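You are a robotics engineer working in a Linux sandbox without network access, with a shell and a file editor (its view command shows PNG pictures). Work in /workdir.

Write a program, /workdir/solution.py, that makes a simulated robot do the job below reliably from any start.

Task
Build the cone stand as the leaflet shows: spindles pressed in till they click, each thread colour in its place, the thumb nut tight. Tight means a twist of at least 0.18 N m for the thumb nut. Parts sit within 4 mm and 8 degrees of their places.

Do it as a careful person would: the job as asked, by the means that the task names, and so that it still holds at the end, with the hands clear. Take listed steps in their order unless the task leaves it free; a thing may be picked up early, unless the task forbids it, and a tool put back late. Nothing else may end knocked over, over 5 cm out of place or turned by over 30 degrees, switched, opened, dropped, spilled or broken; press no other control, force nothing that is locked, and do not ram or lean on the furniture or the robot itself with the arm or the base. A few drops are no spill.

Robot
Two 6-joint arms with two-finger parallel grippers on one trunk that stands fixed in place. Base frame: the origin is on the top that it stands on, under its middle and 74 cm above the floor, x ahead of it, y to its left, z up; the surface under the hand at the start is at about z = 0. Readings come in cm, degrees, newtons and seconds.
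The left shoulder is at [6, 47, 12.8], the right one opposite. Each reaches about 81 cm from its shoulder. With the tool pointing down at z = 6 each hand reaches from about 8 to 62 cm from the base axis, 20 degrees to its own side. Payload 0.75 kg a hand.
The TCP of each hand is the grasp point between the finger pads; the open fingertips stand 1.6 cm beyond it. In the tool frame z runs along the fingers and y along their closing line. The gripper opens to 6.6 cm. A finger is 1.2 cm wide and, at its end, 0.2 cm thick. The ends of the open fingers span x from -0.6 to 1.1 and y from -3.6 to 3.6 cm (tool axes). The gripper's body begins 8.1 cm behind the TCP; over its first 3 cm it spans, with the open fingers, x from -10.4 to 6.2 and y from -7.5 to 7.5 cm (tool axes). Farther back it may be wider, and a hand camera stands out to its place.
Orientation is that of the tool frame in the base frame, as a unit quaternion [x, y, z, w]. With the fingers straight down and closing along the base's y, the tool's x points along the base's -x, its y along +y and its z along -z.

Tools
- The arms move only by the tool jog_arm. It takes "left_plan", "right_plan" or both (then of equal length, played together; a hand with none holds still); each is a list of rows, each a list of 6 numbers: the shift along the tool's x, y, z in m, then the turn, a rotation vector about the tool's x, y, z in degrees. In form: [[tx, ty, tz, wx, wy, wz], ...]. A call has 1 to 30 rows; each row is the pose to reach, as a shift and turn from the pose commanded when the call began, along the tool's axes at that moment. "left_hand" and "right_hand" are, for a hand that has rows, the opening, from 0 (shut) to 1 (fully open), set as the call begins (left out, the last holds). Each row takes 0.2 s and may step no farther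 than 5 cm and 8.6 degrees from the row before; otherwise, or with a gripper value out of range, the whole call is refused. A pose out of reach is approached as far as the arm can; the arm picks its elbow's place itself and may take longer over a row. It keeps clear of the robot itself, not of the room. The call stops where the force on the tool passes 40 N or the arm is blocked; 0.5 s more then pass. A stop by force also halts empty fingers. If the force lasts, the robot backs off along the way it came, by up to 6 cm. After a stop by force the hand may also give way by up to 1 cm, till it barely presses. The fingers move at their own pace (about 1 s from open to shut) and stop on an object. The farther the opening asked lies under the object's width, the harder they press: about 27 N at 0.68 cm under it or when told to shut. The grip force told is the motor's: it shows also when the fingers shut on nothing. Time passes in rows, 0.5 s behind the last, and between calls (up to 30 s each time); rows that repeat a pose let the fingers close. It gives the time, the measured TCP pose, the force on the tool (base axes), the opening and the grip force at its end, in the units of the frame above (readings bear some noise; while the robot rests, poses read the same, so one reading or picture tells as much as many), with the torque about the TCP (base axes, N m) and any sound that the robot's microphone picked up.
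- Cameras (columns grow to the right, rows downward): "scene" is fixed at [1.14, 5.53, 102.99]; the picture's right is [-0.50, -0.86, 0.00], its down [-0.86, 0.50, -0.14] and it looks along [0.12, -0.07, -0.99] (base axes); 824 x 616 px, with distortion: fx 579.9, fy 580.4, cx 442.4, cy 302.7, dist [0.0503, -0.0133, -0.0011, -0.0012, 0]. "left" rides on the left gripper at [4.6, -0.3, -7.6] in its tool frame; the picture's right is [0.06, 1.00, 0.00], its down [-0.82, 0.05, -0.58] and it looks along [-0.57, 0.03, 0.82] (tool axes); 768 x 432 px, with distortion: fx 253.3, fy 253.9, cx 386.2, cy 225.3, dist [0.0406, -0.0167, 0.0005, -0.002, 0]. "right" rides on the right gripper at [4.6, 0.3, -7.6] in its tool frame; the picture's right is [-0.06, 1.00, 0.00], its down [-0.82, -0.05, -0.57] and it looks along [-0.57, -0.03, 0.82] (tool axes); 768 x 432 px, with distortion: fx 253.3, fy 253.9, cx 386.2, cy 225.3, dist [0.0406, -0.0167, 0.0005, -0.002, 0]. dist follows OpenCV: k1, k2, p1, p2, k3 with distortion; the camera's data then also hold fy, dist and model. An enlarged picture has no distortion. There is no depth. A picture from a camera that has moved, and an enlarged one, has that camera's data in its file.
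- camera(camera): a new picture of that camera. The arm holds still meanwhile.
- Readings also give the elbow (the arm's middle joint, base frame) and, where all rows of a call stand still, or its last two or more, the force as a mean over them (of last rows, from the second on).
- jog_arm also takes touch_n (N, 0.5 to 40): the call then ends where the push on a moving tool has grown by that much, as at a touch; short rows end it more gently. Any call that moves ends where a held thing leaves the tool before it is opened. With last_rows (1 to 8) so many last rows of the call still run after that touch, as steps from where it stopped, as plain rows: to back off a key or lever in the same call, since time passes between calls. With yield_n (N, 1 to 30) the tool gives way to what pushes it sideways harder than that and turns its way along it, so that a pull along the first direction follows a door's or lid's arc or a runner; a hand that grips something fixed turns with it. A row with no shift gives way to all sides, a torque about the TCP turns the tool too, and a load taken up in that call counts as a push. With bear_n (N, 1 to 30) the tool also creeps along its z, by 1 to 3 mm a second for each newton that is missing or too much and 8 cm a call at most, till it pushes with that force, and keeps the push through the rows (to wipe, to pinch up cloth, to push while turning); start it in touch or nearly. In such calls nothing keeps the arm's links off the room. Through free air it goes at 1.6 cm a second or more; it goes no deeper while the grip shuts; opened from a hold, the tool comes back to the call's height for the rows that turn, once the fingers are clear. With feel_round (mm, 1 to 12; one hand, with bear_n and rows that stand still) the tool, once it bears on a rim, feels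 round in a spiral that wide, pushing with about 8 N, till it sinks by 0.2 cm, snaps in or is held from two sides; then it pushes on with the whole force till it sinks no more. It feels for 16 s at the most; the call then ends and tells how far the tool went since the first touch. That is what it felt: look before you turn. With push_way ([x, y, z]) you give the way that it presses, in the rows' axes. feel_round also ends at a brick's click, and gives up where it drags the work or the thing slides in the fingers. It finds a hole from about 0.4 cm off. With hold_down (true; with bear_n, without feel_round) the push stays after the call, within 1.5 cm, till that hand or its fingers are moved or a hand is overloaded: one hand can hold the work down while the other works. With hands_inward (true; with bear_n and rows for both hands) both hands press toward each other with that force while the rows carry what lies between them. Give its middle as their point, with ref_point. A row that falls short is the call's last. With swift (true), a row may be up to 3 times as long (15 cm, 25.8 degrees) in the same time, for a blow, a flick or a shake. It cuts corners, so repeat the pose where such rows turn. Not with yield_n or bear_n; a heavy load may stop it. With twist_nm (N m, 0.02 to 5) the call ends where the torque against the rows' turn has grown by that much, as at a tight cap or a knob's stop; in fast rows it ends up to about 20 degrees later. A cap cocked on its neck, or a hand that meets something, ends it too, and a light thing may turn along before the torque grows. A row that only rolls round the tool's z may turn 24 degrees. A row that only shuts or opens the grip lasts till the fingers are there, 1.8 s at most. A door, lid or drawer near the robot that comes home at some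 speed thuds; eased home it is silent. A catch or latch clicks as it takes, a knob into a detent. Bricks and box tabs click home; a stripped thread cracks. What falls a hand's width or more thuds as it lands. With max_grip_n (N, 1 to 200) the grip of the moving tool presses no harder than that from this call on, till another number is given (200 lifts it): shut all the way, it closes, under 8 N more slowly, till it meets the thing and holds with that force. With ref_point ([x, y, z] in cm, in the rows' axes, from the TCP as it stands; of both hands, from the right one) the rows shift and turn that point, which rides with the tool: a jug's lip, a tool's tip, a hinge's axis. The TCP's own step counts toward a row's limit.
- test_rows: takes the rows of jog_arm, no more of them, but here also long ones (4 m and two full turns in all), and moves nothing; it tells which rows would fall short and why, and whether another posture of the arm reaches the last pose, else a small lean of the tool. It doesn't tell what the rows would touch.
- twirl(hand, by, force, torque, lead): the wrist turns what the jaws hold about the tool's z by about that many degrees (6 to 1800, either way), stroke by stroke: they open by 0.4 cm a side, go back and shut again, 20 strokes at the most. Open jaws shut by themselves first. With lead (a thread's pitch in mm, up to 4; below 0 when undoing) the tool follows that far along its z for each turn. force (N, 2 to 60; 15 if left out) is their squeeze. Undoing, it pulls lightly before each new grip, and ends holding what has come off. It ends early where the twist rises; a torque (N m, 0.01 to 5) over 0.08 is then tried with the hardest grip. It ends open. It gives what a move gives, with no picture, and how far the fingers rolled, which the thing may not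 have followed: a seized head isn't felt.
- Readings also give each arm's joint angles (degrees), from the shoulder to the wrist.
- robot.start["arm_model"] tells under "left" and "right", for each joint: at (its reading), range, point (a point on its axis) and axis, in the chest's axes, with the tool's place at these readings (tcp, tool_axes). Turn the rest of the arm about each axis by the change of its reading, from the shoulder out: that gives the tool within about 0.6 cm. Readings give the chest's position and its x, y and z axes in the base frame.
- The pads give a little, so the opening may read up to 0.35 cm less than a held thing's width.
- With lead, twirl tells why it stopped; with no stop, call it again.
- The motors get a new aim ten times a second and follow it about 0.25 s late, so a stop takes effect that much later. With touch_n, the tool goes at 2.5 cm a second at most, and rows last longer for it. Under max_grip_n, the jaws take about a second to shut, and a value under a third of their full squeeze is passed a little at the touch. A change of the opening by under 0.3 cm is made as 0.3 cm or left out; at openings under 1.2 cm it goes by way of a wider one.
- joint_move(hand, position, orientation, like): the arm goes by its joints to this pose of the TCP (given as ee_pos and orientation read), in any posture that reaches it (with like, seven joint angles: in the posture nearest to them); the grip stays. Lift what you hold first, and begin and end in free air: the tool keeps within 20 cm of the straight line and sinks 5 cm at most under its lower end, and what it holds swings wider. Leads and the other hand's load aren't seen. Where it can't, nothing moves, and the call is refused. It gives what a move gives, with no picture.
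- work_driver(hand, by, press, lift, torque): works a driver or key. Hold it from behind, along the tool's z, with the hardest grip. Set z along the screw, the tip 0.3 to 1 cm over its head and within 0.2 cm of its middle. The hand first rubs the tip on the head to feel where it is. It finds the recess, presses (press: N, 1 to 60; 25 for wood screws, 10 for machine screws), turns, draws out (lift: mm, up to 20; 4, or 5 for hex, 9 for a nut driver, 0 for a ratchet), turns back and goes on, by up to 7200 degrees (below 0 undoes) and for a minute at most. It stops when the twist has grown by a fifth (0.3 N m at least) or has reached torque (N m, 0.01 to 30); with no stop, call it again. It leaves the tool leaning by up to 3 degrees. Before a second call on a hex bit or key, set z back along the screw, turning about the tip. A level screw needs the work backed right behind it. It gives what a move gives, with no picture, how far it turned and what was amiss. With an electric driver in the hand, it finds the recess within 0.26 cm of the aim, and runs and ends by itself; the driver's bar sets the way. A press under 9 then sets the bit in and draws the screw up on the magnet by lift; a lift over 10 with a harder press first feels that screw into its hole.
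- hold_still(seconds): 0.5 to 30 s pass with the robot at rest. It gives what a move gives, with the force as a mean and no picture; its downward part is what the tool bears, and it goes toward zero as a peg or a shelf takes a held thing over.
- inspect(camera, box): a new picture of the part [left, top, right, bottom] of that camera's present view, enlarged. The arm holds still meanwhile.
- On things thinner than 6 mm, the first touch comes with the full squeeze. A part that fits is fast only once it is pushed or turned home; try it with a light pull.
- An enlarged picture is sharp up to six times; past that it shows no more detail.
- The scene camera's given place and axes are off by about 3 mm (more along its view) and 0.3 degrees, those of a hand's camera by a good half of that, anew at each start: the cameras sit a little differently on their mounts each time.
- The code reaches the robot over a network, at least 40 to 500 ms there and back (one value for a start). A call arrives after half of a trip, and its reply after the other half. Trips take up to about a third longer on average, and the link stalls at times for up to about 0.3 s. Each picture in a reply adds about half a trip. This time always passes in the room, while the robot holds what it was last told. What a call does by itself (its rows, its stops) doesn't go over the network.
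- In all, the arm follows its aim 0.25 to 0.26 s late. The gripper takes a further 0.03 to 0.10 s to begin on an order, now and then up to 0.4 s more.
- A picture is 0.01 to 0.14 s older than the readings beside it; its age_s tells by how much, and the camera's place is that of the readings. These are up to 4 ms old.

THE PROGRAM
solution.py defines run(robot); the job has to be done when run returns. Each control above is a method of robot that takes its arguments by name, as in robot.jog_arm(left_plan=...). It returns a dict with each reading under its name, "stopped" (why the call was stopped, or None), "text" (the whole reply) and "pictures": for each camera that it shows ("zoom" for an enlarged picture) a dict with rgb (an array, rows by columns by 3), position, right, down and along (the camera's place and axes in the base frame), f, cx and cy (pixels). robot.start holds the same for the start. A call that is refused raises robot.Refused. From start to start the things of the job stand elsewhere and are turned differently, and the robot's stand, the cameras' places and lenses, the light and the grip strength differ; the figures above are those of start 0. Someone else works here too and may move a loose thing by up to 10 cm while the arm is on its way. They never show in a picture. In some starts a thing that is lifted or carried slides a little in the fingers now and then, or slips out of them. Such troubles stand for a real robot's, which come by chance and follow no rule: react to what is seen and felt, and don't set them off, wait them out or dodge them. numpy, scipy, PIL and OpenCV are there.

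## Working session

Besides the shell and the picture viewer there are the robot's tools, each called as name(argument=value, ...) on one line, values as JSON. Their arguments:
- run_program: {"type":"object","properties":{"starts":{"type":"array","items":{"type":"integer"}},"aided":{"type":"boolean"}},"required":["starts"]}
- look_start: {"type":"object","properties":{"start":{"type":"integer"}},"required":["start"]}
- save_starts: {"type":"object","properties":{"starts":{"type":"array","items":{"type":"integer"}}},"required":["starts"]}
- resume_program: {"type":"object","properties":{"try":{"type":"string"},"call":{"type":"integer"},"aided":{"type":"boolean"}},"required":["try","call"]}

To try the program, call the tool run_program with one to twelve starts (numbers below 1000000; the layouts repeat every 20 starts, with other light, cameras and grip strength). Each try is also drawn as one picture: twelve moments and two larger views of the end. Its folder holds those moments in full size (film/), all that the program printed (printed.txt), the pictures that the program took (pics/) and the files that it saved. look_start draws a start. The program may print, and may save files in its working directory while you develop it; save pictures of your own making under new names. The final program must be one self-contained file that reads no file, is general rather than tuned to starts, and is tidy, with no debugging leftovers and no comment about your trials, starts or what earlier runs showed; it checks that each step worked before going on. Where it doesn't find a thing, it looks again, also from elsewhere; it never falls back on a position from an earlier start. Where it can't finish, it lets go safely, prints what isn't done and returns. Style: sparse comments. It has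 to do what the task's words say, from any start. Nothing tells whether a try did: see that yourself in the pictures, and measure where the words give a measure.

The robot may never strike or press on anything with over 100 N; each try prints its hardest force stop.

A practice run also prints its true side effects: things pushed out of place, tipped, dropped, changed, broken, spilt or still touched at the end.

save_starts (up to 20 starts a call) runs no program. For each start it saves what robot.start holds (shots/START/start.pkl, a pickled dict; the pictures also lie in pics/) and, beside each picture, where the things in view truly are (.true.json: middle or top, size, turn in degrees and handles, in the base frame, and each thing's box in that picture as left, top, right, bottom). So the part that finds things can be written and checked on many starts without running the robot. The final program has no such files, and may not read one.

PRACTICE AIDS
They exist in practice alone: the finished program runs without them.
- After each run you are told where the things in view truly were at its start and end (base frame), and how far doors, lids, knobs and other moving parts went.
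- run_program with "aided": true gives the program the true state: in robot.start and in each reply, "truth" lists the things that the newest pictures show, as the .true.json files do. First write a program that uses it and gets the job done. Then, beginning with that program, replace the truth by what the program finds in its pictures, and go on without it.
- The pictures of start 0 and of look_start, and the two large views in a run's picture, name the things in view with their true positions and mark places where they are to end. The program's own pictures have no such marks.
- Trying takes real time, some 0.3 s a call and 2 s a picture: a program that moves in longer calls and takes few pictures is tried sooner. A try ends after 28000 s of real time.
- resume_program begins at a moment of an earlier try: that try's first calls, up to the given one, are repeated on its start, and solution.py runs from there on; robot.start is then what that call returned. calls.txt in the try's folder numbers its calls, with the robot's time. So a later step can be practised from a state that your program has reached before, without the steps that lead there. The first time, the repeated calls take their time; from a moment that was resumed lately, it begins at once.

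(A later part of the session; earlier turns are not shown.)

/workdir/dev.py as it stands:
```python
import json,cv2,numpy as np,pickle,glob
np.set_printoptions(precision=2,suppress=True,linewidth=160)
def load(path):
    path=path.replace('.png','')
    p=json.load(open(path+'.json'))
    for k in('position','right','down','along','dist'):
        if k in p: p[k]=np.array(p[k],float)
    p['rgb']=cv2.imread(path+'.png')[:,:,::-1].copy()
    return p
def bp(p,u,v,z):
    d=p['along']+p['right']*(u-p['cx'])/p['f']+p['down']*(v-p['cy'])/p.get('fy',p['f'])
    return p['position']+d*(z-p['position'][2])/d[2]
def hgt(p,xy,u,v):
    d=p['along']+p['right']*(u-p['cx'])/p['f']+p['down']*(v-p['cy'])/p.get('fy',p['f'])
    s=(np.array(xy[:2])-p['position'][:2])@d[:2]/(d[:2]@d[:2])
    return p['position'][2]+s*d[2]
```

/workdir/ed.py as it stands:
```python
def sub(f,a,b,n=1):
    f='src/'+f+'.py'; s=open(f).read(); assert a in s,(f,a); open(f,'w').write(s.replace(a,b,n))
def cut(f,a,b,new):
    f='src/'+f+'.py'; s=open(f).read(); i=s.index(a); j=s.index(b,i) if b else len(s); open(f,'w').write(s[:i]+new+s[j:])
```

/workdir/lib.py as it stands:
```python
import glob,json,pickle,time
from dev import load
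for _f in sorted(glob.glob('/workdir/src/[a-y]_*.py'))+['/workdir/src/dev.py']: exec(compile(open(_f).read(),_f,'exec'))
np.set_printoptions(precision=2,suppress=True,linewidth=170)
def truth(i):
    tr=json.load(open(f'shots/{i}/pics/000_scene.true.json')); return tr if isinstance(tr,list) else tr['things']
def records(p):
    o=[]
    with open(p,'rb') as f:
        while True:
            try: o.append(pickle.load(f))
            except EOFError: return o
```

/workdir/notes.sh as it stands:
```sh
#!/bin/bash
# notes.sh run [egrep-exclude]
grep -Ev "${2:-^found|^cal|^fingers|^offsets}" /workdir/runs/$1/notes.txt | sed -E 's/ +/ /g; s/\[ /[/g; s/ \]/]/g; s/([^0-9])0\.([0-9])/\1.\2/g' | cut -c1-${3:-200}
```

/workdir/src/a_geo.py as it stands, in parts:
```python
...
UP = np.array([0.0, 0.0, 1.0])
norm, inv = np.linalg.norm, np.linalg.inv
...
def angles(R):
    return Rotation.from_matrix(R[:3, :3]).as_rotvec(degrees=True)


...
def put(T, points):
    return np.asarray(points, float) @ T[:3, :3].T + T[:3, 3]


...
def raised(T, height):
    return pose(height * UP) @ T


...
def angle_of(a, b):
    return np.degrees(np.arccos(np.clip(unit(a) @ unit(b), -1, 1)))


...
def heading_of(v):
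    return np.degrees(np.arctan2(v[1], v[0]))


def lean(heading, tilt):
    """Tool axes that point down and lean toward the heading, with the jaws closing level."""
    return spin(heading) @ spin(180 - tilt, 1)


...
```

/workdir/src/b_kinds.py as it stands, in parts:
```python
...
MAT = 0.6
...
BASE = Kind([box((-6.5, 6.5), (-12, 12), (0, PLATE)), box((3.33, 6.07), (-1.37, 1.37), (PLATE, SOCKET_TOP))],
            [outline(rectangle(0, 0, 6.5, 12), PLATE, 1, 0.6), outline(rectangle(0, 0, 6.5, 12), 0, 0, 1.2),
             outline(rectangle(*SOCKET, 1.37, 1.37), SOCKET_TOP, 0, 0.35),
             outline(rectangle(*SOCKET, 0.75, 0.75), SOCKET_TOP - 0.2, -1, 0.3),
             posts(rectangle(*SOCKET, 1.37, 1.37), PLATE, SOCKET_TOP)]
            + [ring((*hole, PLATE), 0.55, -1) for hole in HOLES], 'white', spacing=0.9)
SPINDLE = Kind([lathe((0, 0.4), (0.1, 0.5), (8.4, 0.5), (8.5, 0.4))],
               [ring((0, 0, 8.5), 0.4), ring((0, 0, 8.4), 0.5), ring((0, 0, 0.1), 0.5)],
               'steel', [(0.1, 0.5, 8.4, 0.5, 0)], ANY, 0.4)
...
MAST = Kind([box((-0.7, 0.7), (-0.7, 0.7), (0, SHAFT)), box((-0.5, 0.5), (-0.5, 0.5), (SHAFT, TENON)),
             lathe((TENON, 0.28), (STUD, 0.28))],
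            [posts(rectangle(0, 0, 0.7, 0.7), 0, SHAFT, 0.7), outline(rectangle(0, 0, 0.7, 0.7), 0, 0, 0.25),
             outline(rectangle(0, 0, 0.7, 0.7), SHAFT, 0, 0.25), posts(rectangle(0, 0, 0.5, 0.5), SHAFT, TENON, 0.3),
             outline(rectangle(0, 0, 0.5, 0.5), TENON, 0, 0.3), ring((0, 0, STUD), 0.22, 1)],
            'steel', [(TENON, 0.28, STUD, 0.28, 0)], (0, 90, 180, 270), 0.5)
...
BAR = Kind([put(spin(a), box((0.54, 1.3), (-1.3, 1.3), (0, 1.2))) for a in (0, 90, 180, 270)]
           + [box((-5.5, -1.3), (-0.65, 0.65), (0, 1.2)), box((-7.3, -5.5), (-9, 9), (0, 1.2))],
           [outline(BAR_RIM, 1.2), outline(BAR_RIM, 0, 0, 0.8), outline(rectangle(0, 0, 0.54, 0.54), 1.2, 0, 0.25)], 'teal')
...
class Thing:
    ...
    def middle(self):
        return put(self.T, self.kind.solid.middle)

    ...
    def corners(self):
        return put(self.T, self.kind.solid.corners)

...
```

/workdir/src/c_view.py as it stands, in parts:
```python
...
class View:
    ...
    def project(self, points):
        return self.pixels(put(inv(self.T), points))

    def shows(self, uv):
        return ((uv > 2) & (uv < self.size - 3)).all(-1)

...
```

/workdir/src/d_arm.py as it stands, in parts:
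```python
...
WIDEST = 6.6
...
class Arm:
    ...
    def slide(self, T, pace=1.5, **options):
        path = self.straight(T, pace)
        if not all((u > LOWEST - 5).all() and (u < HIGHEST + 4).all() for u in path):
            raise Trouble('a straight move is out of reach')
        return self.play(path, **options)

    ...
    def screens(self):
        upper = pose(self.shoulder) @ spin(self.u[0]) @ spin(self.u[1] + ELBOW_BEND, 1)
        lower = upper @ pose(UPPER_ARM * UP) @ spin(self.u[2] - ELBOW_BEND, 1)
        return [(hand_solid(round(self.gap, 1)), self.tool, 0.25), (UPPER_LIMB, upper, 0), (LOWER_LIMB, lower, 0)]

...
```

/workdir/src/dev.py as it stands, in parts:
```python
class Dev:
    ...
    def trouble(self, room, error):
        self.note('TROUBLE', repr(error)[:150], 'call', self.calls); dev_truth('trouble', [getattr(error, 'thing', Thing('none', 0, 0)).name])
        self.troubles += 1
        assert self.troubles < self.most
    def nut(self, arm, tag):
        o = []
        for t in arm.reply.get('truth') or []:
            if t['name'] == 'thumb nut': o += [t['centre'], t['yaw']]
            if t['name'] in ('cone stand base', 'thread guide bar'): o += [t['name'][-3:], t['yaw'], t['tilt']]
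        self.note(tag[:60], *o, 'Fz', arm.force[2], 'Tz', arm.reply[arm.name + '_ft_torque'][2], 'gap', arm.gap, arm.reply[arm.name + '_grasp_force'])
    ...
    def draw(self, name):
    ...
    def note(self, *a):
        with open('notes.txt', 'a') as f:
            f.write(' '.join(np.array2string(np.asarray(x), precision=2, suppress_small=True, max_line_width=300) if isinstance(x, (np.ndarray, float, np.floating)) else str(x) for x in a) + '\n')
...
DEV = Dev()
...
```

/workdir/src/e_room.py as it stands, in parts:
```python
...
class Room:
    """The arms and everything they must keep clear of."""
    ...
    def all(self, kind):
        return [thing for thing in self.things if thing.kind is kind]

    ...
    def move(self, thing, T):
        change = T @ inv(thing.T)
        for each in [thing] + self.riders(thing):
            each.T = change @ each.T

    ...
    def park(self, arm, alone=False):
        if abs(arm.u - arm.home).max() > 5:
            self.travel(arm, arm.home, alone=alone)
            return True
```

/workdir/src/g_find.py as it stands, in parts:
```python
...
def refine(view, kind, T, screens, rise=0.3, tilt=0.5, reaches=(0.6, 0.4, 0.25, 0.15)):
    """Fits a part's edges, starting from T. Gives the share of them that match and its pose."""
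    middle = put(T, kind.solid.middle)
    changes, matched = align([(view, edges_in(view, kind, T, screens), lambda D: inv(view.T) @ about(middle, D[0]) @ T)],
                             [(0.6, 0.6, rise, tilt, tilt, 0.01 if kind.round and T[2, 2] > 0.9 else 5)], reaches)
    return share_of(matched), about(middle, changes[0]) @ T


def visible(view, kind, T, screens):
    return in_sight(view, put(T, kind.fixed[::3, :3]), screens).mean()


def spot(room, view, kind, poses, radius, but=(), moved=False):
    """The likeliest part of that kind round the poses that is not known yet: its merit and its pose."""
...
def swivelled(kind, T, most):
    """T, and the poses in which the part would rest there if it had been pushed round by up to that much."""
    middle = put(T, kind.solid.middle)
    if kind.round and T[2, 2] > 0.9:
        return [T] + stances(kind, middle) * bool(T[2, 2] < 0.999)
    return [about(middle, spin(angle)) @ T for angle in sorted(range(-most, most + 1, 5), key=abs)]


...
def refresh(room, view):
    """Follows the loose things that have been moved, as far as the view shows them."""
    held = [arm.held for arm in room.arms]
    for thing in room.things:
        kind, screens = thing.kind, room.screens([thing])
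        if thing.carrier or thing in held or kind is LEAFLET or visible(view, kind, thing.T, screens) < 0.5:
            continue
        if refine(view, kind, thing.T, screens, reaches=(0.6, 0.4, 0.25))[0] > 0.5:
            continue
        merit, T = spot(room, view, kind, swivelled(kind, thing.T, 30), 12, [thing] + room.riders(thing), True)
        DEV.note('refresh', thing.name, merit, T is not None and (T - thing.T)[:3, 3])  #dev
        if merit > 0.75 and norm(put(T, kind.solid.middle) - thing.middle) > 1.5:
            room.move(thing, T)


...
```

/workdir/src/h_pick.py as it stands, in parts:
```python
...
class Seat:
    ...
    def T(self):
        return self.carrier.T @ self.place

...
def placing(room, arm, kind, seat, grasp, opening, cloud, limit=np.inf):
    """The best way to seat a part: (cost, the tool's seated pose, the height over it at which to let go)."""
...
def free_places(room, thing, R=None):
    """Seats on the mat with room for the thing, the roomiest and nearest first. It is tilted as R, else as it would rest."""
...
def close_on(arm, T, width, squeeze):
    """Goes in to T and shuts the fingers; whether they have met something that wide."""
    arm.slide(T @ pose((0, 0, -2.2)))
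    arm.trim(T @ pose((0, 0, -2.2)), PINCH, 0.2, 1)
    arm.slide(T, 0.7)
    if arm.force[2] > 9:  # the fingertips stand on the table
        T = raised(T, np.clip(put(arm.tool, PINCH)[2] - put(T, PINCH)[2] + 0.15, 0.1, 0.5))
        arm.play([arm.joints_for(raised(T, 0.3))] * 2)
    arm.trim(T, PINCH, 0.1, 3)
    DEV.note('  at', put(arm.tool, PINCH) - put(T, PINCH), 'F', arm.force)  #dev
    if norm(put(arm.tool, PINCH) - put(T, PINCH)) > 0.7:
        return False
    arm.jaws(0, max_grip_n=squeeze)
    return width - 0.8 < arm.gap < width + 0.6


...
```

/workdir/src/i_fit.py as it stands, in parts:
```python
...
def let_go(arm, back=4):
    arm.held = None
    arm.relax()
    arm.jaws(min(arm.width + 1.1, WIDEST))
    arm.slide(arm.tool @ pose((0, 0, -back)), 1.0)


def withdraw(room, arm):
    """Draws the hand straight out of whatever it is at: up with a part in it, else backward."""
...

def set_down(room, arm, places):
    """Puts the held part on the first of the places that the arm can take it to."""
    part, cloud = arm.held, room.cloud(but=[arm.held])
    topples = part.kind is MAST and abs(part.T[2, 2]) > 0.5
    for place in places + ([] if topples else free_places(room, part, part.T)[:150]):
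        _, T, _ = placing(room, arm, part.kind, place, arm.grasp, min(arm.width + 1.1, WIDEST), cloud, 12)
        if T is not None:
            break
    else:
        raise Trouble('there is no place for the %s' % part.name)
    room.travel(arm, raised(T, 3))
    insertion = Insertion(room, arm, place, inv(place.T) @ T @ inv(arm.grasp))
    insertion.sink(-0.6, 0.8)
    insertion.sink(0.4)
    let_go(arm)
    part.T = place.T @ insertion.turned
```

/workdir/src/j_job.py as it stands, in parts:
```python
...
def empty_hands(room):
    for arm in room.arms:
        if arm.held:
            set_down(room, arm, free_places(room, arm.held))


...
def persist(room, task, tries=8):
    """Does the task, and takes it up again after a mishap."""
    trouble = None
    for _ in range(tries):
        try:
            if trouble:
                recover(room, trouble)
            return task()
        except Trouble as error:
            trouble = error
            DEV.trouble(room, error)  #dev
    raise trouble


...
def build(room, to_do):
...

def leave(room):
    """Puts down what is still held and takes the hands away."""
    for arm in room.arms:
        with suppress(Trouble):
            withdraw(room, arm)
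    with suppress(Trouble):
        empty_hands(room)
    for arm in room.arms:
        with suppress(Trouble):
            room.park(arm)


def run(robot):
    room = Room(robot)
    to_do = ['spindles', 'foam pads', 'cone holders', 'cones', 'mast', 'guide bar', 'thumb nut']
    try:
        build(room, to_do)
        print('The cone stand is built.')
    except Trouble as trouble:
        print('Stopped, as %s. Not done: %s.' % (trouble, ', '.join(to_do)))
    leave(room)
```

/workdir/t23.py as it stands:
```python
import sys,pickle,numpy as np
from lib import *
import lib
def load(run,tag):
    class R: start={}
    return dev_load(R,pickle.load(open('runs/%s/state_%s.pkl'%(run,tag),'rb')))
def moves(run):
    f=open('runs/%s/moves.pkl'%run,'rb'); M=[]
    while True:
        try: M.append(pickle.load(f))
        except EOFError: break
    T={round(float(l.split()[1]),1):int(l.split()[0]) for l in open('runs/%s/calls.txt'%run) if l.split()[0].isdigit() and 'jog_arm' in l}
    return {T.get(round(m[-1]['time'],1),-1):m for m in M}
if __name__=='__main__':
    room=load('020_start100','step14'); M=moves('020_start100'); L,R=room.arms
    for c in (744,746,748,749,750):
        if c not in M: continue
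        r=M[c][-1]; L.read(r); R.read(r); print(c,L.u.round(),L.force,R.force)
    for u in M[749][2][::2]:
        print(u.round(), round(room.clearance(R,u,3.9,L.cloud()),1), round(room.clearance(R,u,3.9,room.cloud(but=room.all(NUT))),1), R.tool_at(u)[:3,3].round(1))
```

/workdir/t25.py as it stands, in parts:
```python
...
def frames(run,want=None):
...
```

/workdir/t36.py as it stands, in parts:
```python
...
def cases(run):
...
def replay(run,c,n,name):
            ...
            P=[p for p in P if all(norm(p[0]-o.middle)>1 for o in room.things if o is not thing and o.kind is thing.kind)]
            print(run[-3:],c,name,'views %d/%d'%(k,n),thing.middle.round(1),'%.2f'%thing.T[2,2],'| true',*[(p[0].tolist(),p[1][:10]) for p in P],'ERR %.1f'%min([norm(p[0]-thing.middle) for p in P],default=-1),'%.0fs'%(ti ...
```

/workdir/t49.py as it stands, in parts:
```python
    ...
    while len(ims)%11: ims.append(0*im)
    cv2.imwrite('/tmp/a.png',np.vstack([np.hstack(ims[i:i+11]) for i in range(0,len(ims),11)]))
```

```bash
cd /workdir; ./notes.sh 024_start239 '^found|^cal|^fing|^offs|gauge|trim|sunk|watch|again|rating' 170 | tail -32; ls runs/024_start239/state*
```

```text
TROUBLE Lost('the base is not where it was') call 894
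 TRUE trouble cone stand base [33.2, -2.7, 3.3] -92. 0 [.6, 6.0]
STATE lost894 call 894 time 1341.3
REFOUND base [32.49 -2.63 3.3] [-0. -0. 1.]
 TRUE refound cone stand base [33.2, -2.7, 3.3] -92. 0 [.6, 6.0]
 in hand .76 [-.1 -0. -.66] [-.03 20.39 .04]
lined guide bar [.43 .49 .77] [.5 .92 -.55] [-.28 19.22 -1.35] release 0.
 in hand .71 [-.07 0. -.82] [.01 2.28 .01]
lined guide bar [0. .38 .67] [.74 .24 -.9] [.74 7.06 -1.15] release 0.
lined guide bar [.07 .43 .74] [.45 .13 -.14] [.55 -.18 -.95] release 0.
lined guide bar [0. .45 .68] [-.7 .24 .17] [1.56 -.17 -.13] release 0.
 in hand .7 [-.48 .02 -1.38] [.12 .84 -.21]
lined guide bar [0. .43 .57] [-.15 -.4 -1.52] [-.21 .8 .63] release 0.
 in hand .69 [-.02 -0. 0.] [-.06 -.3 .15]
lined guide bar [0. .53 .52] [.28 .54 1.07] [1.98 -2.08 .72] release 0.
TROUBLE Lost('the base is not where it was') call 1050
 TRUE trouble cone stand base [33.3, -2.7, 3.3] -91. 0 [.6, 6.0]
STATE lost1050 call 1050 time 1568.3
REFOUND base [32.49 -2.68 3.3] [-0. -0. 1.]
 TRUE refound cone stand base [33.3, -2.7, 3.3] -91. 0 [.6, 6.0]
TROUBLE Lost('the base is not where it was') call 1070
 TRUE trouble cone stand base [33.3, -2.7, 3.3] -91. 0 [.6, 6.0]
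STATE lost1071 call 1071 time 1637.
REFOUND base [32.49 -2.68 3.3] [-0. -0. 1.]
 TRUE refound cone stand base [33.3, -2.7, 3.3] -91. 0 [.6, 6.0]
TROUBLE Lost('the base is not where it was') call 1091
 TRUE trouble cone stand base [33.3, -2.7, 3.3] -91. 0 [.6, 6.0]
STATE lost1092 call 1092 time 1702.8
REFOUND base [32.49 -2.68 3.3] [-0. -0. 1.]
 TRUE refound cone stand base [33.3, -2.7, 3.3] -91. 0 [.6, 6.0]
TROUBLE Lost('the base is not where it was') call 1112
 TRUE trouble cone stand base [33.3, -2.7, 3.3] -91. 0 [.6, 6.0]
runs/024_start239/state_lost1050.pkl
runs/024_start239/state_lost1071.pkl
runs/024_start239/state_lost1092.pkl
runs/024_start239/state_lost815.pkl
runs/024_start239/state_lost894.pkl
runs/024_start239/state_ready.pkl
runs/024_start239/state_step0.pkl
runs/024_start239/state_step1.pkl
runs/024_start239/state_step10.pkl
runs/024_start239/state_step11.pkl
runs/024_start239/state_step12.pkl
runs/024_start239/state_step2.pkl
runs/024_start239/state_step3.pkl
runs/024_start239/state_step4.pkl
runs/024_start239/state_step5.pkl
runs/024_start239/state_step6.pkl
runs/024_start239/state_step7.pkl
runs/024_start239/state_step8.pkl
runs/024_start239/state_step9.pkl
```

```bash
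cd /workdir; grep -n -A8 CRASH runs/024_start239/notes.txt | cut -c1-160 | head -30; grep TROUBLE runs/024_start239/notes.txt | cut -c1-120; cat > t51.py <<'EOF'
from t23 import *
room=load('024_start239','lost1092'); arm=[a for a in room.arms if a.held][0]; part=arm.held
print(arm.name,arm.grasp[:3,3],angle_of(arm.grasp[:3,2],-UP))
t0=time.time(); P=free_places(room,part); print(len(P),time.time()-t0)
cloud=room.cloud(but=[part])
c=[placing(room,arm,BAR,p,arm.grasp,min(arm.width+1.1,WIDEST),cloud)[0] for p in P]; print(np.sort(c)[:10])
for t in room.things: print(t.name,t.middle,t.carrier and t.carrier.name)
EOF
python3 t51.py | head -12
```

```text
TROUBLE Unfit('the guide bar cannot be fitted as it is held') call 639
TROUBLE Lost('the base is not where it was') call 815
TROUBLE Unfit('the guide bar cannot be fitted as it is held') call 861
TROUBLE Lost('the base is not where it was') call 894
TROUBLE Lost('the base is not where it was') call 1050
TROUBLE Lost('the base is not where it was') call 1070
TROUBLE Lost('the base is not where it was') call 1091
TROUBLE Lost('the base is not where it was') call 1112
right [ 1.5  -0.12  0.47] 67.95607128893292
312 0.4733719825744629
[inf inf inf inf inf inf inf inf inf inf]
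base [32.49 -2.68  3.3 ] None
leaflet [55.39 -4.31 13.39] None
spindle block [18.99 20.7   1.82] None
spindle [30.63 -2.59  5.64] base
spindle [30.81  5.17  5.65] base
spindle [ 30.44 -10.36   5.66] base
red cone [30.9   5.32  8.41] spindle
yellow cone [30.72 -2.52  8.47] spindle
blue cone [ 30.54 -10.29   8.55] spindle
```

```bash
cd /workdir; cat > e1.py <<'EOF'
from ed import *
cut('i_fit',"def set_down(","        _, T, _ = placing",'''def set_down(room, arm, places):
    """Puts the held part on the first of the places that the arm can take it to, else tilted as the hand allows."""
    part, cloud = arm.held, room.cloud(but=[arm.held])
    tilts = [R for R in (part.T, lean(0, 25) @ inv(arm.grasp)) if part.kind is not MAST or abs(R[2, 2]) < 0.5]
    for place in places + [place for R in tilts for place in free_places(room, part, R)[:150]]:
''')
sub('j_job',"        except Trouble as error:\n            trouble = error","        except Exception as error:\n            trouble = error")
cut('j_job',"def leave(",None,'''def leave(room):
    """Puts down what is still held and takes the hands away."""
    for arm in room.arms:
        with suppress(Exception):
            withdraw(room, arm)
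    with suppress(Exception):
        empty_hands(room)
    for arm in room.arms:
        with suppress(Exception):
            if arm.held:  # there is no free place, so it goes straight down till it touches
                arm.slide(raised(arm.tool, MAT - arm.held.corners[:, 2].min()), 0.7, touch_n=12)
                let_go(arm)
            room.park(arm)


def run(robot):
    room = Room(robot)
    to_do = ['spindles', 'foam pads', 'cone holders', 'cones', 'mast', 'guide bar', 'thumb nut']
    try:
        build(room, to_do)
        print('The cone stand is built.')
    except Exception as trouble:
        DEV.crash(trouble)  #dev
        print('Stopped: %s. Not done: %s.' % (trouble, ', '.join(to_do)))
    leave(room)
''')
sub('dev',"        self.troubles += 1\n","        self.troubles += 1; self.crash(error)\n")
sub('dev',"    def nut(self","    def crash(self, error):\n        import traceback\n        if not isinstance(error, Trouble): self.note('CRASH', traceback.format_exc())\n    def nut(self")
EOF
python3 e1.py; ./notes.sh 024_start234 '^found|^cal|^fing|^offs|gauge|trim|sunk|watch|press' 150 | sed -n 1,75p
```

```text
STATE ready call 35 time 95.
plan spindle left .19 3.2 tilt 10. at [0. 0. 4.] [-55.21 -28.99 151.35 -1.26 44.13 -.57]
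locate spindle [.73 .93] .93 moved [-.02 -.02 -.05] z 1.59 tilt .01
 at [.01 .03 .07] F [.8 .7 1.4]
grip spindle .89 1. [.02 0. -.02] 29.9
lined spindle [.91 .96] [.11 .43 1.] [.51 .89 -.68] release 0.
 is in .89 -.42 [-.09 .01] 1.63
 !! left call 60 heard: snap
CLICK True
SEATED? spindle .74 [-.01 0. 0.] [-2.39 -1.88 0.]
 TRUE steel spindle [28.7, -3.9, 5.7] 76. 3 [1.4, 9.9]
STATE step0 call 66 time 139.4
plan spindle left 0. 3.2 tilt 0. at [0. 0. 4.] [-66.62 -4.77 128.98 -.47 52.36 2.68]
locate spindle [.86 .9] .9 moved [-.07 -.08 -.05] z 1.59 tilt .04
 at [-.02 .04 -.02] F [.6 -.1 2.3]
grip spindle .89 1. [.02 .02 .06] 29.7
 !! left call 74 stopped in row 8 (left hand): the held thing left the tool; the commanded pose is now the measured one
TROUBLE Lost('the spindle is not where it was') call 74
 TRUE trouble steel spindle [28.7, -3.9, 5.7] 76. 3 [1.4, 9.9]
 TRUE trouble steel spindle [18.1, 26.1, 5.4] 92. 0 [1.1, 9.6]
 TRUE trouble steel spindle [18.3, 21.3, 5.4] 92. 0 [1.1, 9.6]
STATE lost75 call 75 time 155.5
refresh spindle .55 [-7.58 4.08 -0.]
again spindle 1.5 1 [.52 .46 .41 .37] .58 [20.46 22.15 5.89] [0. -0. 1.] .54
again spindle 1.5 1 [.38 .35] .38 [27.8 11.37 6.05] [-0. -0. 1.] .04
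again spindle 1.5 1 [.42 .12] .42 [29.47 5.01 6.05] [-0. -0. 1.] .04
again spindle 14 16 [.6 .6 .55 .5 .47 .46] .7 [17.75 7.69 1.1] [-.01 -1. -0.] .88
again spindle 46 1 [.52 .45 .44 .41 .4 .24] .53 [18.13 11.53 4.85] [0. 0. 1.] .56
again spindle 11 16 [.64 .59 .45 .42 .35 .12] .7 [17.73 7.71 1.1] [-.01 -1. -0.] .87
again spindle 11 16 [.7 .68 .59 .52 .37 .11] .76 [17.73 7.66 1.1] [0. 1. -0.] .92
again spindle 44 16 [.7 .65 .61 .58 .5 .35] .77 [17.72 7.65 1.1] [0. 1. -0.] .92
rating .64 [17.72 7.65 1.1]
refresh spindle .6 [-6.66 5.03 -0.]
again spindle 1.5 1 [.43 .17] .43 [26.36 12.23 6.05] [-0. 0. 1.] .03
again spindle 1.5 1 [.3 .3] .3 [27.97 3.68 6.85] [-0. 0. 1.] .03
again spindle 1.5 1 [.72] .72 [27.79 -3.01 6.04] [-0. -0. 1.] .58
again spindle 14 16 [.6 .46 .37 .31 .28 .16] .6 [17.38 8.03 1.1] [.22 .98 -0.] .83
again spindle 46 1 [.71 .48 .43 .35 .31 .3] .71 [18.76 11.89 4.85] [0. -0. 1.] .46
again spindle 11 16 [.65 .56 .44 .2 .13 .05] .68 [17.94 8.04 1.1] [.09 -1. -0.] .99
again spindle 11 16 [.41 .3 .23 .15 .12 .06] .41 [18.03 15. 1.1] [-.01 -1. -0.] .44
rating .67 [17.94 8.04 1.1]
again spindle 1.5 1 [.41 .23] .41 [18.27 21.59 5.89] [-0. 0. 1.] .6
again spindle 14 16 [.53 .47 .44 .43 .39 .29] .55 [17.86 8.64 1.11] [.16 .99 -0.] .91
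again spindle 46 1 [.52 .45 .44 .43 .38 .3] .52 [28.64 28.05 4.85] [-0. -0. 1.] .6
again spindle 11 16 [.41 .32 .27 .27 .2 .13] .41 [35.64 14.92 3.1] [.88 -.48 -0.] .35
again spindle 11 16 [.46 .44 .28 .28 .21 .18] .67 [20.29 23.24 3.5] [.03 -1. -0.] .63
rating .66 [17.94 8.04 1.1]
again spindle 1.5 1 [.38 .38] .38 [18.02 21.07 5.89] [0. 0. 1.] .82
again spindle 1.5 1 [.37] .37 [19.3 24.83 5.89] [-0. -0. 1.] .6
again spindle 1.5 1 [.71 .66] .71 [17.64 30.73 5.89] [0. 0. 1.] .6
again spindle 14 16 [.38 .34 .3 .29 .27 .16] .38 [35.65 19.35 4.86] [0. -0. 1.] .6
again spindle 46 1 [.49 .41 .41 .4 .33 .33] .52 [17.9 11.06 4.85] [-0. -0. 1.] .58
again spindle 11 16 [.34 .31 .31 .29 .27 .25] .34 [39.7 12.11 1.1] [.43 .9 -0.] .32
again spindle 11 16 [.51 .35 .33 .33 .24 .21] .51 [17.59 30.7 7.25] [-0. -0. 1.] .6
rating .67 [17.72 7.65 1.1]
refresh spindle .34 [9.62 10.74 -0.]
again spindle 1.5 1 [.29 .2] .29 [28.46 12.99 6.06] [0. 0. 1.] .03
again spindle 14 16 [.43 .3 .28 .27 .22 .09] .43 [37.78 14.9 1.1] [.59 -.81 -0.] .5
again spindle 46 1 [.49 .42 .41 .34 .31 .15] .51 [52.29 21.35 4.26] [0. -0. 1.] .6
again spindle 11 16 [.42 .32 .31 .29 .18 .14] .42 [18.05 8.53 1.1] [.57 -.82 -0.] .73
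again spindle 11 16 [.48 .43 .42 .37 .36 .25] .51 [31.91 19.39 1.1] [.39 -.92 -0.] .6
rating .67 [17.72 7.65 1.1]
refresh spindle .57 [-4.28 13.15 -0.]
again spindle 1.5 1 [.64 .6 .55] .67 [18.32 22.91 5.89] [-0. -0. 1.] .55
again spindle 1.5 1 [.52] .57 [17.77 26.85 5.88] [0. -0. 1.] .6
again spindle 1.5 1 [.35 .32 .31] .35 [17.81 30.58 5.89] [0. -0. 1.] .6
again spindle 1.5 1 [.43 .41] .43 [27.84 10.88 6.85] [-0. 0. 1.] .06
again spindle 1.5 1 [.19] .19 [28.1 3.23 6.85] [0. -0. 1.] .03
again spindle 14 16 [.57 .46 .41 .4 .36 .25] .57 [31.48 15.8 3.1] [1. .03 0.] .35
again spindle 46 1 [.54 .52 .51 .49 .47 .3] .56 [21.42 21.16 4.85] [0. 0. 1.] .47
again spindle 11 16 [.55 .39 .18 .18 .17 .1] .57 [16.96 7.88 1.1] [.1 -1. 0.] .75
again spindle 11 16 [.63 .58 .58 .47 .36 .35] .64 [18.05 24.68 7.23] [0. -0. 1.] .6
rating .68 [17.72 7.65 1.1]
again spindle 14 16 [.46 .46 .32 .27 .22 .04] .5 [40.29 1.2 1.1] [-.07 -1. -0.] .08
again spindle 46 1 [.48 .39 .36 .35 .3 .21] .48 [50.54 -11.55 4.25] [0. -0. 1.] .07
```

```bash
cd /workdir; cat > t52.py <<'EOF'
from t25 import *
run='024_start234'; os.chdir('/workdir'); room0=load(run,'lost75')
for t in room0.things: 
    if t.kind in (BAR,SPINDLE,BASE): print(t.name,t.middle,heading_of(t.T[:3,0]),t.T[2,3])
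ims=[]; k=0
for c,f,room,arm,v,tr in frames(run,lambda c,f:75<c<100):
    if k==0: print([(t['name'],t['centre'],t['yaw'],t['tilt']) for t in tr if 'spindle' in t['name'] or 'bar' in t['name']])
    p=np.array([19.5,8,1]); uv=v.project(p); r=int(9*v.f[0]/norm(v.T[:3,3]-p))
    if not v.shows(uv): continue
    M=np.float32([[1,0,r-uv[0]],[0,1,r-uv[1]]]); im=cv2.resize(cv2.warpAffine(v.rgb[:,:,::-1],M,(2*r,2*r)),(440,440),interpolation=cv2.INTER_CUBIC)
    cv2.putText(im,'%d %s'%(c,f),(3,14),0,.5,(0,0,255)); ims.append(im); k+=1
while len(ims)%3: ims.append(0*ims[0])
cv2.imwrite('/tmp/a.png',np.vstack([np.hstack(ims[i:i+3]) for i in range(0,len(ims),3)][:2]))
EOF
python3 t52.py
```

```text
base [29.93  3.49  3.3 ] 1.6872782620631679 0.600419369665323
guide bar [16.16  2.92  1.08] -178.4038378438427 0.48115075585080747
spindle [25.72  7.44  4.85] 1.7584144191141529 0.6023690780349193
spindle [17.91 26.1   5.89] 1.6446085480082635 1.6417224931476686
spindle [28.31 -4.18  5.64] 1.7263673419858698 1.3977341354486148
[('thread guide bar', [16.0, 3.1, 1.2], 96.0, 0), ('steel spindle', [28.7, -3.9, 5.7], 76.0, 3), ('steel spindle', [18.1, 26.1, 5.4], 92.0, 0), ('steel spindle', [20.2, 9.3, 1.1], 5.0, 90)]
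```

View /tmp/a.png

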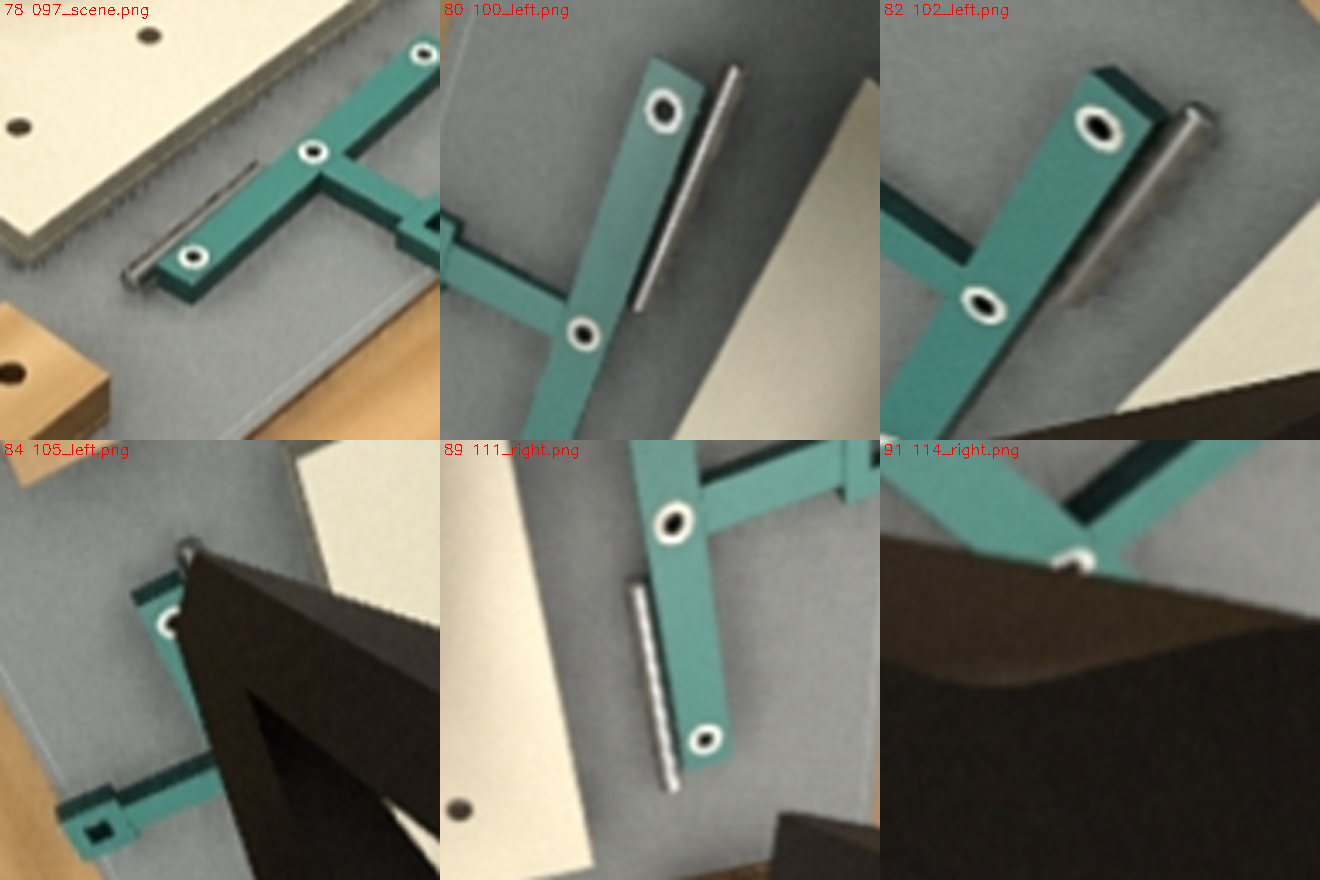

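```bash
cd /workdir; ls runs | sed 's/_start.*//' | uniq -c | tail -8 | tr '\n' ' '; echo; cat > t53.py <<'EOF'
from t36 import *
import glob
for d in sorted(glob.glob('/workdir/runs/02[0-4]_start*')):
    run=os.path.basename(d)
    try: C=cases(run)
    except Exception as e: continue
    for c,n,name,dropped,old,tr in C:
        if dropped: print(run[:3],run[-3:],c,name[-7:],n,re.sub(' +',' ',old[old.index('['):]),'|',*[re.sub(' +',' ',x[x.index('['):x.rindex('[')]) for x in tr if name!='spindle' or ' 90 ' in x or ' 9' in x[x.index(']'):x.rindex('[')][-5:]])
EOF
python3 t53.py | cut -c1-170
```

```text
      3 016       4 017       4 018      12 020       1 021      12 022      12 023      12 024 
022 102 29 spindle 4 [11.92 25.65 5.47] [-0. 0. 1.] |
022 102 148 oam pad 1 [31.05 26.04 1.07] [-0.01 0.01 1. ] | [40.1, 26.5, 0.9] 56. 9  [22.6, 16.2, 1.1] -89. 0  [31.2, 25.6, 1.1] 76. 0 
022 102 201  holder 2 [ 9.94 -15.51 2.79] [ 0.01 -0.01 1. ] | [10.5, -32.3, 2.9] 33. 0  [5.2, -24.6, 2.6] -87. 12  [10.2, -16.0, 2.9] -53. 0 
022 102 265 ow cone 1 [ 33.18 -23.41 5.32] [-0.03 0.05 1. ] | [27.7, -18.5, 5.4] -89. 0  [33.0, -23.6, 5.4] -89. 0  [27.8, -33.7, 5.4] -79. 0 
022 105 33 spindle 9 [12.94 20.15 5.35] [0. 0. 1.] | [14.3, 30.1, 3.6] 180. 90 
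022 106 31 spindle 6 [16.48 18.59 5.46] [-0. 0. 1.] |
022 106 497 umb nut 3 [41.54 14.46 0.93] [ 0.26 -0.01 0.97] | [41.4, 14.6, 1.3] -62. 50 
022 108 30 spindle 2 [16.11 19.31 5.43] [0. 0. 1.] |
022 108 171 mast 1 [37.63 -1.27 1.91] [-0.07 -1. 0. ] | [37.5, -1.6, 2.0] 46. 90 
022 109 53 spindle 4 [14.55 16.66 5.43] [0. 0. 1.] |
022 109 101 oam pad 2 [26.48 19.91 1.11] [-0. -0. 1.] | [23.3, 30.5, 1.0] -75. 10  [26.8, 20.0, 1.1] -60. 0  [41.4, 25.4, 1.0] -103. 10 
022 109 183  holder 1 [ 12.2 -24.77 2.17] [ 0.4 -0.91 -0.13] | [13.7, -35.2, 2.7] 38. 15  [8.5, -16.4, 2.9] 78. 0  [12.0, -23.8, 2.9] 170. 0 
022 109 252 ow cone 2 [ 36.24 -25.1 5.38] [-0.06 0.09 0.99] | [24.9, -21.9, 5.4] -76. 0  [36.1, -24.4, 5.4] -172. 0  [38.0, -32.2, 5.4] 158. 0 
022 109 267 ow cone 3 [ 41.6 -14.21 2.88] [ 0.03 0.99 -0.11] | [24.9, -21.9, 5.4] -76. 0  [42.1, -14.2, 2.5] -70. 97  [38.0, -32.2, 5.4] 158. 0 
022 109 399 umb nut 1 [39.35 14.93 1.38] [ 0. -0. 1.] | [39.7, 15.0, 1.4] -23. 0 
022 111 53 spindle 2 [13.53 25.78 5.65] [-0. -0. 1.] |
022 111 137 oam pad 2 [22.58 15.92 1.07] [-0.01 0.01 1. ] | [21.8, 26.9, 1.1] -167. 0  [22.7, 16.2, 1.1] 162. 0  [36.9, 30.2, 1.1] -119. 0 
022 111 186  holder 2 [ 27.08 -35.23 1.52] [ 0.18 0.97 -0.15] | [11.7, -29.0, 2.9] -171. 0  [5.7, -19.6, 2.5] -55. 10  [26.8, -34.9, 1.6] 165. 101 
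022 111 256 mast 6 [35.67 -2.21 1.78] [-0.26 -0.97 0. ] | [35.9, -1.7, 1.9] -16. 92 
022 113 52 spindle 2 [14.09 25.43 5.55] [0. 0. 1.] |
022 113 92 oam pad 2 [24.23 13.77 1.05] [-0.01 0.01 1. ] | [24.1, 30.6, 1.0] 7. 10  [24.6, 13.8, 1.1] -96. 0  [38.1, 30.2, 1.0] 100. 11 
022 113 138  holder 4 [ 13.71 -20.06 2.83] [0.02 0. 1. ] | [1.8, -14.9, 2.3] -2. 0  [14.3, -19.9, 2.9] 88. 0  [5.9, -26.4, 2.5] 162. 10 
022 113 186 ow cone 2 [ 32.35 -24.26 5.53] [-0.01 -0.01 1. ] | [24.2, -20.7, 5.4] -90. 0  [32.7, -24.0, 5.4] -110. 0  [28.7, -33.2, 5.4] -171. 0 
022 113 237 mast 2 [37.01 -1.95 2.02] [ 0. -1. -0.] | [37.3, -1.9, 2.0] 33. 90 
022 113 338 umb nut 1 [33.3 17.57 1.37] [-0.01 0. 1. ] | [33.7, 17.6, 1.4] 18. 0 
022 114 48 spindle 4 [17.34 30.75 5.55] [ 0. -0. 1.] |
022 114 94 oam pad 2 [31.25 30.15 0.97] [ 0. -0.01 1. ] | [31.7, 30.1, 1.1] -78. 0  [27.7, 22.2, 1.1] -88. 0  [40.4, 36.8, 1.0] 20. 10 
022 114 154  holder 1 [ 19.16 -16.29 2.83] [-0.01 0.01 1. ] | [13.5, -17.5, 2.9] 120. 0  [19.5, -16.2, 2.9] -177. 0  [15.9, -30.2, 2.6] 30. 12 
022 114 196 ow cone 2 [ 42.69 -14.39 5.6 ] [-0.04 -0.02 1. ] | [29.0, -14.8, 5.4] -88. 0  [42.9, -14.6, 5.4] 118. 0  [38.7, -29.4, 5.2] -169. 11 
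022 114 275 ide bar 1 [15.86 3.16 1.2 ] [-0. -0. 1.] | [16.3, 3.2, 1.2] 92. 0 
022 116 43 spindle 4 [16.5 23.44 5.48] [-0. 0. 1.] |
022 116 498 umb nut 1 [36.14 12.35 1.34] [-0. -0. 1.] | [36.3, 12.3, 1.4] -3. 180 
022 117 40 spindle 4 [27.69 27.89 1.09] [ 0.93 0.36 -0. ] | [27.8, 27.3, 1.1] 110. 90 
022 117 117 oam pad 1 [31.65 20.18 1.08] [0. 0. 1.] | [27.8, 33.0, 1.1] 50. 0  [31.5, 20.0, 1.1] 3. 0  [38.9, 33.0, 1.1] -154. 0 
022 117 173  holder 3 [ 18.04 -11.79 2.84] [-0.01 0.01 1. ] | [8.1, -14.9, 2.3] 40. 0  [17.7, -12.0, 2.9] 31. 0  [16.0, -30.6, 2.6] 15. 13 
022 117 263 ow cone 1 [ 41.72 -18.54 5.33] [-0.04 -0. 1. ] | [30.8, -14.8, 5.4] 56. 0  [41.3, -18.7, 5.4] 0. 0  [33.2, -28.5, 5.4] 16. 0 
022 117 348 ide bar 1 [18.99 11.81 1.2 ] [0. 0. 1.] | [18.8, 11.6, 1.2] -69. 0 
022 118 56 spindle 9 [15.44 21.86 5.65] [-0. -0. 1.] |
022 118 187 mast 9 [35.73 1.06 1.99] [ 0.02 -1. 0. ] | [37.7, -1.9, 2.0] 18. 90 
022 118 259 ide bar 1 [11.44 -1.8 1.17] [ 0. -0. 1.] | [11.7, -2.0, 1.2] 91. 0 
024 221 393 ed cone 1 [ 31.61 -26.48 5.35] [-0.05 0.03 1. ] | [31.2, -26.7, 5.4] -90. 0  [29.6, -7.1, 8.4] 127. 0  [32.6, -37.3, 5.4] -8. 0 
024 224 304  holder 1 [ 23.69 -26.84 2.81] [-0.01 0.01 1. ] | [33.5, 10.0, 5.9] 38. 0  [33.3, 2.2, 5.9] -104. 1  [24.5, -27.1, 2.9] 56. 0 
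024 227 453 mast 5 [36.92 -2.47 1.95] [ 0.03 -1. 0. ] | [37.0, -2.2, 2.0] 20. 90 
024 232 288  holder 2 [ 17.1 -24.96 2.77] [ 0.01 -0.02 1. ] | [17.0, -25.2, 2.9] -100. 0  [32.7, -0.5, 5.9] -17. 0  [17.5, -35.9, 2.3] 111. 0 
024 232 419 ed cone 9 [ 28.68 -15.31 2.96] [-0.94 0.29 -0.17] | [27.3, -14.8, 2.9] -106. 95  [32.7, -0.7, 8.4] 26. 0  [40.4, -31.6, 5.4] 65. 0 
024 234 75 spindle 9 [17.72 7.65 1.1 ] [ 0. 1. -0.] | [20.2, 9.3, 1.1] 5. 90 
024 237 461 ue cone 9 [46.5 -8.44 2.88] [ 0.96 -0.22 -0.15] | [35.3, -5.1, 8.4] 51. 0  [35.6, 2.7, 8.4] 12. 0  [44.9, -8.5, 4.0] 63. 80 
```

```bash
cd /workdir; cat > t54.py <<'EOF'
from t36 import *
for run,c in [a.split(':') for a in sys.argv[1:]]:
    os.environ['CALL']=c
    for c_,n,name,dropped,old,tr in cases(run):
        if c_!=int(c): continue
        t0=time.time(); room,thing,k=replay(run,c_,n,name)
        print(run[-3:],c,name,'views %d/%d'%(k,n),thing.middle.round(1),thing.T[:3,2].round(2),'old',old[old.index('['):old.index(']')+1],'%.0fs'%(time.time()-t0),flush=True)
        pickle.dump((room.things.index(thing),[t.T for t in room.things]),open('/tmp/re_%s_%s.pkl'%(run[-3:],c),'wb'))
EOF
cat > e1.py <<'EOF'
from ed import *
sub('g_find',"""        if refine(view, kind, thing.T, screens, reaches=(0.6, 0.4, 0.25))[0] > 0.5:
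            continue
""","""        share, T = refine(view, kind, thing.T, screens, 0.01, 0.01, (0.6, 0.4, 0.25))
        if share > 0.7 and kind is not BASE and norm(put(T, kind.solid.corners) - thing.corners, axis=1).max() > 0.5:
            DEV.note('nudged', thing.name, share, (T - thing.T)[:3, 3], angles(T @ inv(thing.T)))  #dev
            room.move(thing, T)
        if share > 0.5:
            continue
""")
sub('h_pick',"+ 0.15, 0.1, 0.5))","+ 0.15, 0.1, 1.2))")
sub('h_pick',"# the fingertips stand on the table","# the fingertips stand on something")
EOF
python3 e1.py; : > /tmp/w/notes.txt; python3 t54.py 024_start234:75; grep -v '^  ' /tmp/w/notes.txt | sed -E 's/ +/ /g; s/\[ /[/g; s/ \]/]/g; s/([^0-9])0\.([0-9])/\1.\2/g' | grep -v 'spindle 1.5' | head -30
```

```text
234 75 spindle views 9/9 [17.7  7.7  1.1] [ 0.  1. -0.] old [17.72  7.65  1.1 ] 47s
refresh spindle .55 [-4.45 14.74 -0.]
nudged yellow cone .88 [-.28 .71 -0.] [-0. -0. -0.]
again spindle 14 16 [.6 .59 .5 .47 .46 .46] .7 [17.75 7.69 1.1] [-.01 -1. -0.] .88
again spindle 46 1 [.52 .45 .42 .41 .4 .39] .53 [18.13 11.53 4.85] [0. 0. 1.] .56
again spindle 11 16 [.64 .59 .45 .42 .35 .11] .7 [17.73 7.71 1.1] [-.01 -1. -0.] .87
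again spindle 11 16 [.7 .68 .59 .52 .47 .37] .76 [17.73 7.66 1.1] [0. 1. -0.] .92
again spindle 44 16 [.7 .65 .61 .57 .5 .35] .77 [17.72 7.65 1.1] [0. 1. -0.] .92
rating .64 [17.72 7.65 1.1]
refresh spindle .61 [-6.65 5.03 -0.]
again spindle 14 16 [.59 .47 .4 .36 .31 .21] .59 [17.38 8.03 1.1] [.22 .98 -0.] .83
again spindle 46 1 [.72 .48 .42 .37 .29 .28] .72 [18.77 11.9 4.85] [0. -0. 1.] .46
again spindle 11 16 [.65 .55 .42 .2 .13 .06] .67 [17.94 8.04 1.1] [.09 -1. -0.] .99
again spindle 11 16 [.41 .3 .23 .15 .12 .06] .41 [18.03 15. 1.1] [-0. -1. -0.] .44
rating .67 [17.94 8.04 1.1]
again spindle 14 16 [.54 .47 .44 .44 .39 .29] .55 [17.89 8.64 1.11] [.17 .99 -0.] .91
again spindle 46 1 [.52 .47 .45 .42 .39 .29] .52 [28.65 28.05 4.85] [-0. -0. 1.] .6
again spindle 11 16 [.37 .32 .24 .17 .11 .09] .37 [16.78 7.41 1.1] [.36 .93 -0.] .69
again spindle 11 16 [.45 .28 .28 .24 .23 .18] .64 [20.29 23.23 3.5] [.03 -1. -0.] .53
rating .66 [17.94 8.04 1.1]
again spindle 14 16 [.38 .34 .3 .27 .27 .14] .38 [35.65 19.35 4.86] [0. -0. 1.] .6
again spindle 46 1 [.49 .4 .39 .39 .32 .3] .52 [17.9 11.06 4.85] [-0. -0. 1.] .58
again spindle 11 16 [.36 .33 .3 .3 .26 .24] .36 [17.84 8.05 1.1] [.16 .99 -0.] .89
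again spindle 11 16 [.51 .36 .33 .25 .24 .21] .51 [17.6 30.7 7.25] [-0. -0. 1.] .6
rating .66 [17.72 7.65 1.1]
refresh spindle .36 [9.6 10.72 -0.]
again spindle 14 16 [.32 .31 .26 .22 .08 .06] .32 [42.71 17.32 1.1] [.12 .99 -0.] .57
again spindle 46 1 [.51 .42 .41 .34 .3 .17] .51 [52.29 21.35 4.26] [0. -0. 1.] .6
again spindle 11 16 [.42 .33 .3 .29 .18 .15] .42 [18.05 8.52 1.1] [.57 -.82 -0.] .73
again spindle 11 16 [.48 .43 .42 .4 .32 .23] .51 [31.89 19.41 1.1] [.41 -.91 -0.] .6
rating .66 [17.72 7.65 1.1]
```

```bash
cd /workdir; cat > t55.py <<'EOF'
from t25 import *
run='024_start234'; os.chdir('/workdir'); ims=[]
for c,f,room,arm,v,tr in frames(run,lambda c,f:75<c<92):
    th=room.all(BAR)[0]; scr=room.screens([th]); vis=visible(v,BAR,th.T,scr)
    if vis<.3: continue
    sh,T=refine(v,BAR,th.T,scr,.01,.01,(.6,.4,.25)); DEV.draw('/tmp/b%d'%c)
    m,T2=spot(room,v,BAR,swivelled(BAR,th.T,15),1.5,[th])
    print(c,f,'vis %.2f share %.2f'%(vis,sh),(T-th.T)[:3,3],angles(T@inv(th.T))[2].round(1),'| spot %.2f'%m,(T2-th.T)[:3,3],angles(T2@inv(th.T))[2].round(1),[(t['centre']) for t in tr if 'base' in t['name'] or 'bar' in t['name']])
EOF
python3 t55.py; grep -E 'found|offsets' runs/024_start234/notes.txt | cut -c1-110 | head -20
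```

```text
78 097_scene.png vis 1.00 share 0.65 [-0.19 -0.25  0.  ] 0.6 | spot 0.95 [-0.42 -0.36  0.05] 3.6 [[30.4, 3.8, 3.3], [16.0, 3.1, 1.2]]
80 100_left.png vis 0.89 share 0.58 [-0.43  0.1  -0.  ] -0.3 | spot 0.85 [-0.68 -0.16  0.11] 3.5 [[30.4, 3.8, 3.3], [16.0, 3.1, 1.2]]
82 102_left.png vis 0.71 share 0.56 [ 0.1  -0.22  0.  ] 3.0 | spot 0.78 [-0.58 -0.16  0.16] 3.8 [[30.4, 3.8, 3.3], [16.0, 3.1, 1.2]]
84 105_left.png vis 0.32 share 0.69 [ 0.41 -0.22  0.  ] 2.3 | spot 0.72 [-0.52 -0.19  0.14] 3.8 [[30.4, 3.8, 3.3], [16.0, 3.1, 1.2]]
86 107_left.png vis 0.78 share 0.54 [-0.1  -0.03 -0.  ] -0.0 | spot 0.85 [-0.61 -0.18  0.19] 3.6 [[30.4, 3.8, 3.3], [16.0, 3.1, 1.2]]
89 111_right.png vis 0.88 share 0.53 [-0.38 -0.12 -0.  ] 0.2 | spot 0.89 [-0.63 -0.24  0.14] 3.7 [[30.4, 3.8, 3.3], [16.0, 3.1, 1.2]]
found base 0.89 [29.53  4.2   3.01] 1.51 [0.89 0.65 0.35]
found leaflet 0.84 [56.02  0.32 12.99] -0.35 [0.84 0.65 0.57]
found red cone 0.82 [ 28.84 -15.14   4.98] 0.26 [0.74 0.42]
found guide bar 0.93 [15.75  3.63  1.08] -178.4 [0.93 0.58 0.47]
found foam pad 0.94 [39.68 36.93  1.03] 0. [0.94 0.52 0.42]
found cone holder 0.87 [ 15.2  -29.92   2.3 ] -0.06 [0.87 0.87 0.85]
found cone holder 0.87 [ 18.48 -15.87   2.88] 0. [0.87 0.85 0.65]
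found cone holder 0.85 [ 12.74 -16.95   2.86] 0. [0.85 0.48]
offsets left [-0.8   0.5  -0.23  0.71  3.26  3.25] [0.64 0.73 0.42]
offsets right [ 0.53  0.43 -0.3  -2.84 -0.3  -3.62] [-1.45  0.68  0.39]
found foam pad 1. [27.49 22.05  1.03] -0. [0.88 0.39 0.33]
found foam pad 0.99 [31.42 30.14  1.04] -0. [0.4  0.39 0.33]
found mast 0.82 [41.55  5.77  1.89] -178.86 [0.82 0.7  0.6 ]
found thumb nut 0.88 [36.06 19.26  1.43] -0. [0.41 0.4  0.38]
found spindle block 0.9 [17.91 26.1   2.34] 1.64 [0.9  0.72 0.65]
found yellow cone 0.8 [ 41.47 -14.71   5.59] 0. [0.67 0.39 0.34]
found blue cone 0.87 [ 38.32 -29.99   5.28] 0.01 [0.87 0.36]
   TRUE refound steel spindle [28.7, -3.9, 5.7] 76. 3 [1.4, 9.9]
   TRUE refound steel spindle [18.1, 26.1, 5.4] 92. 0 [1.1, 9.6]
   TRUE refound steel spindle [20.2, 9.3, 1.1] 5. 90 [0.5, 1.7]
```

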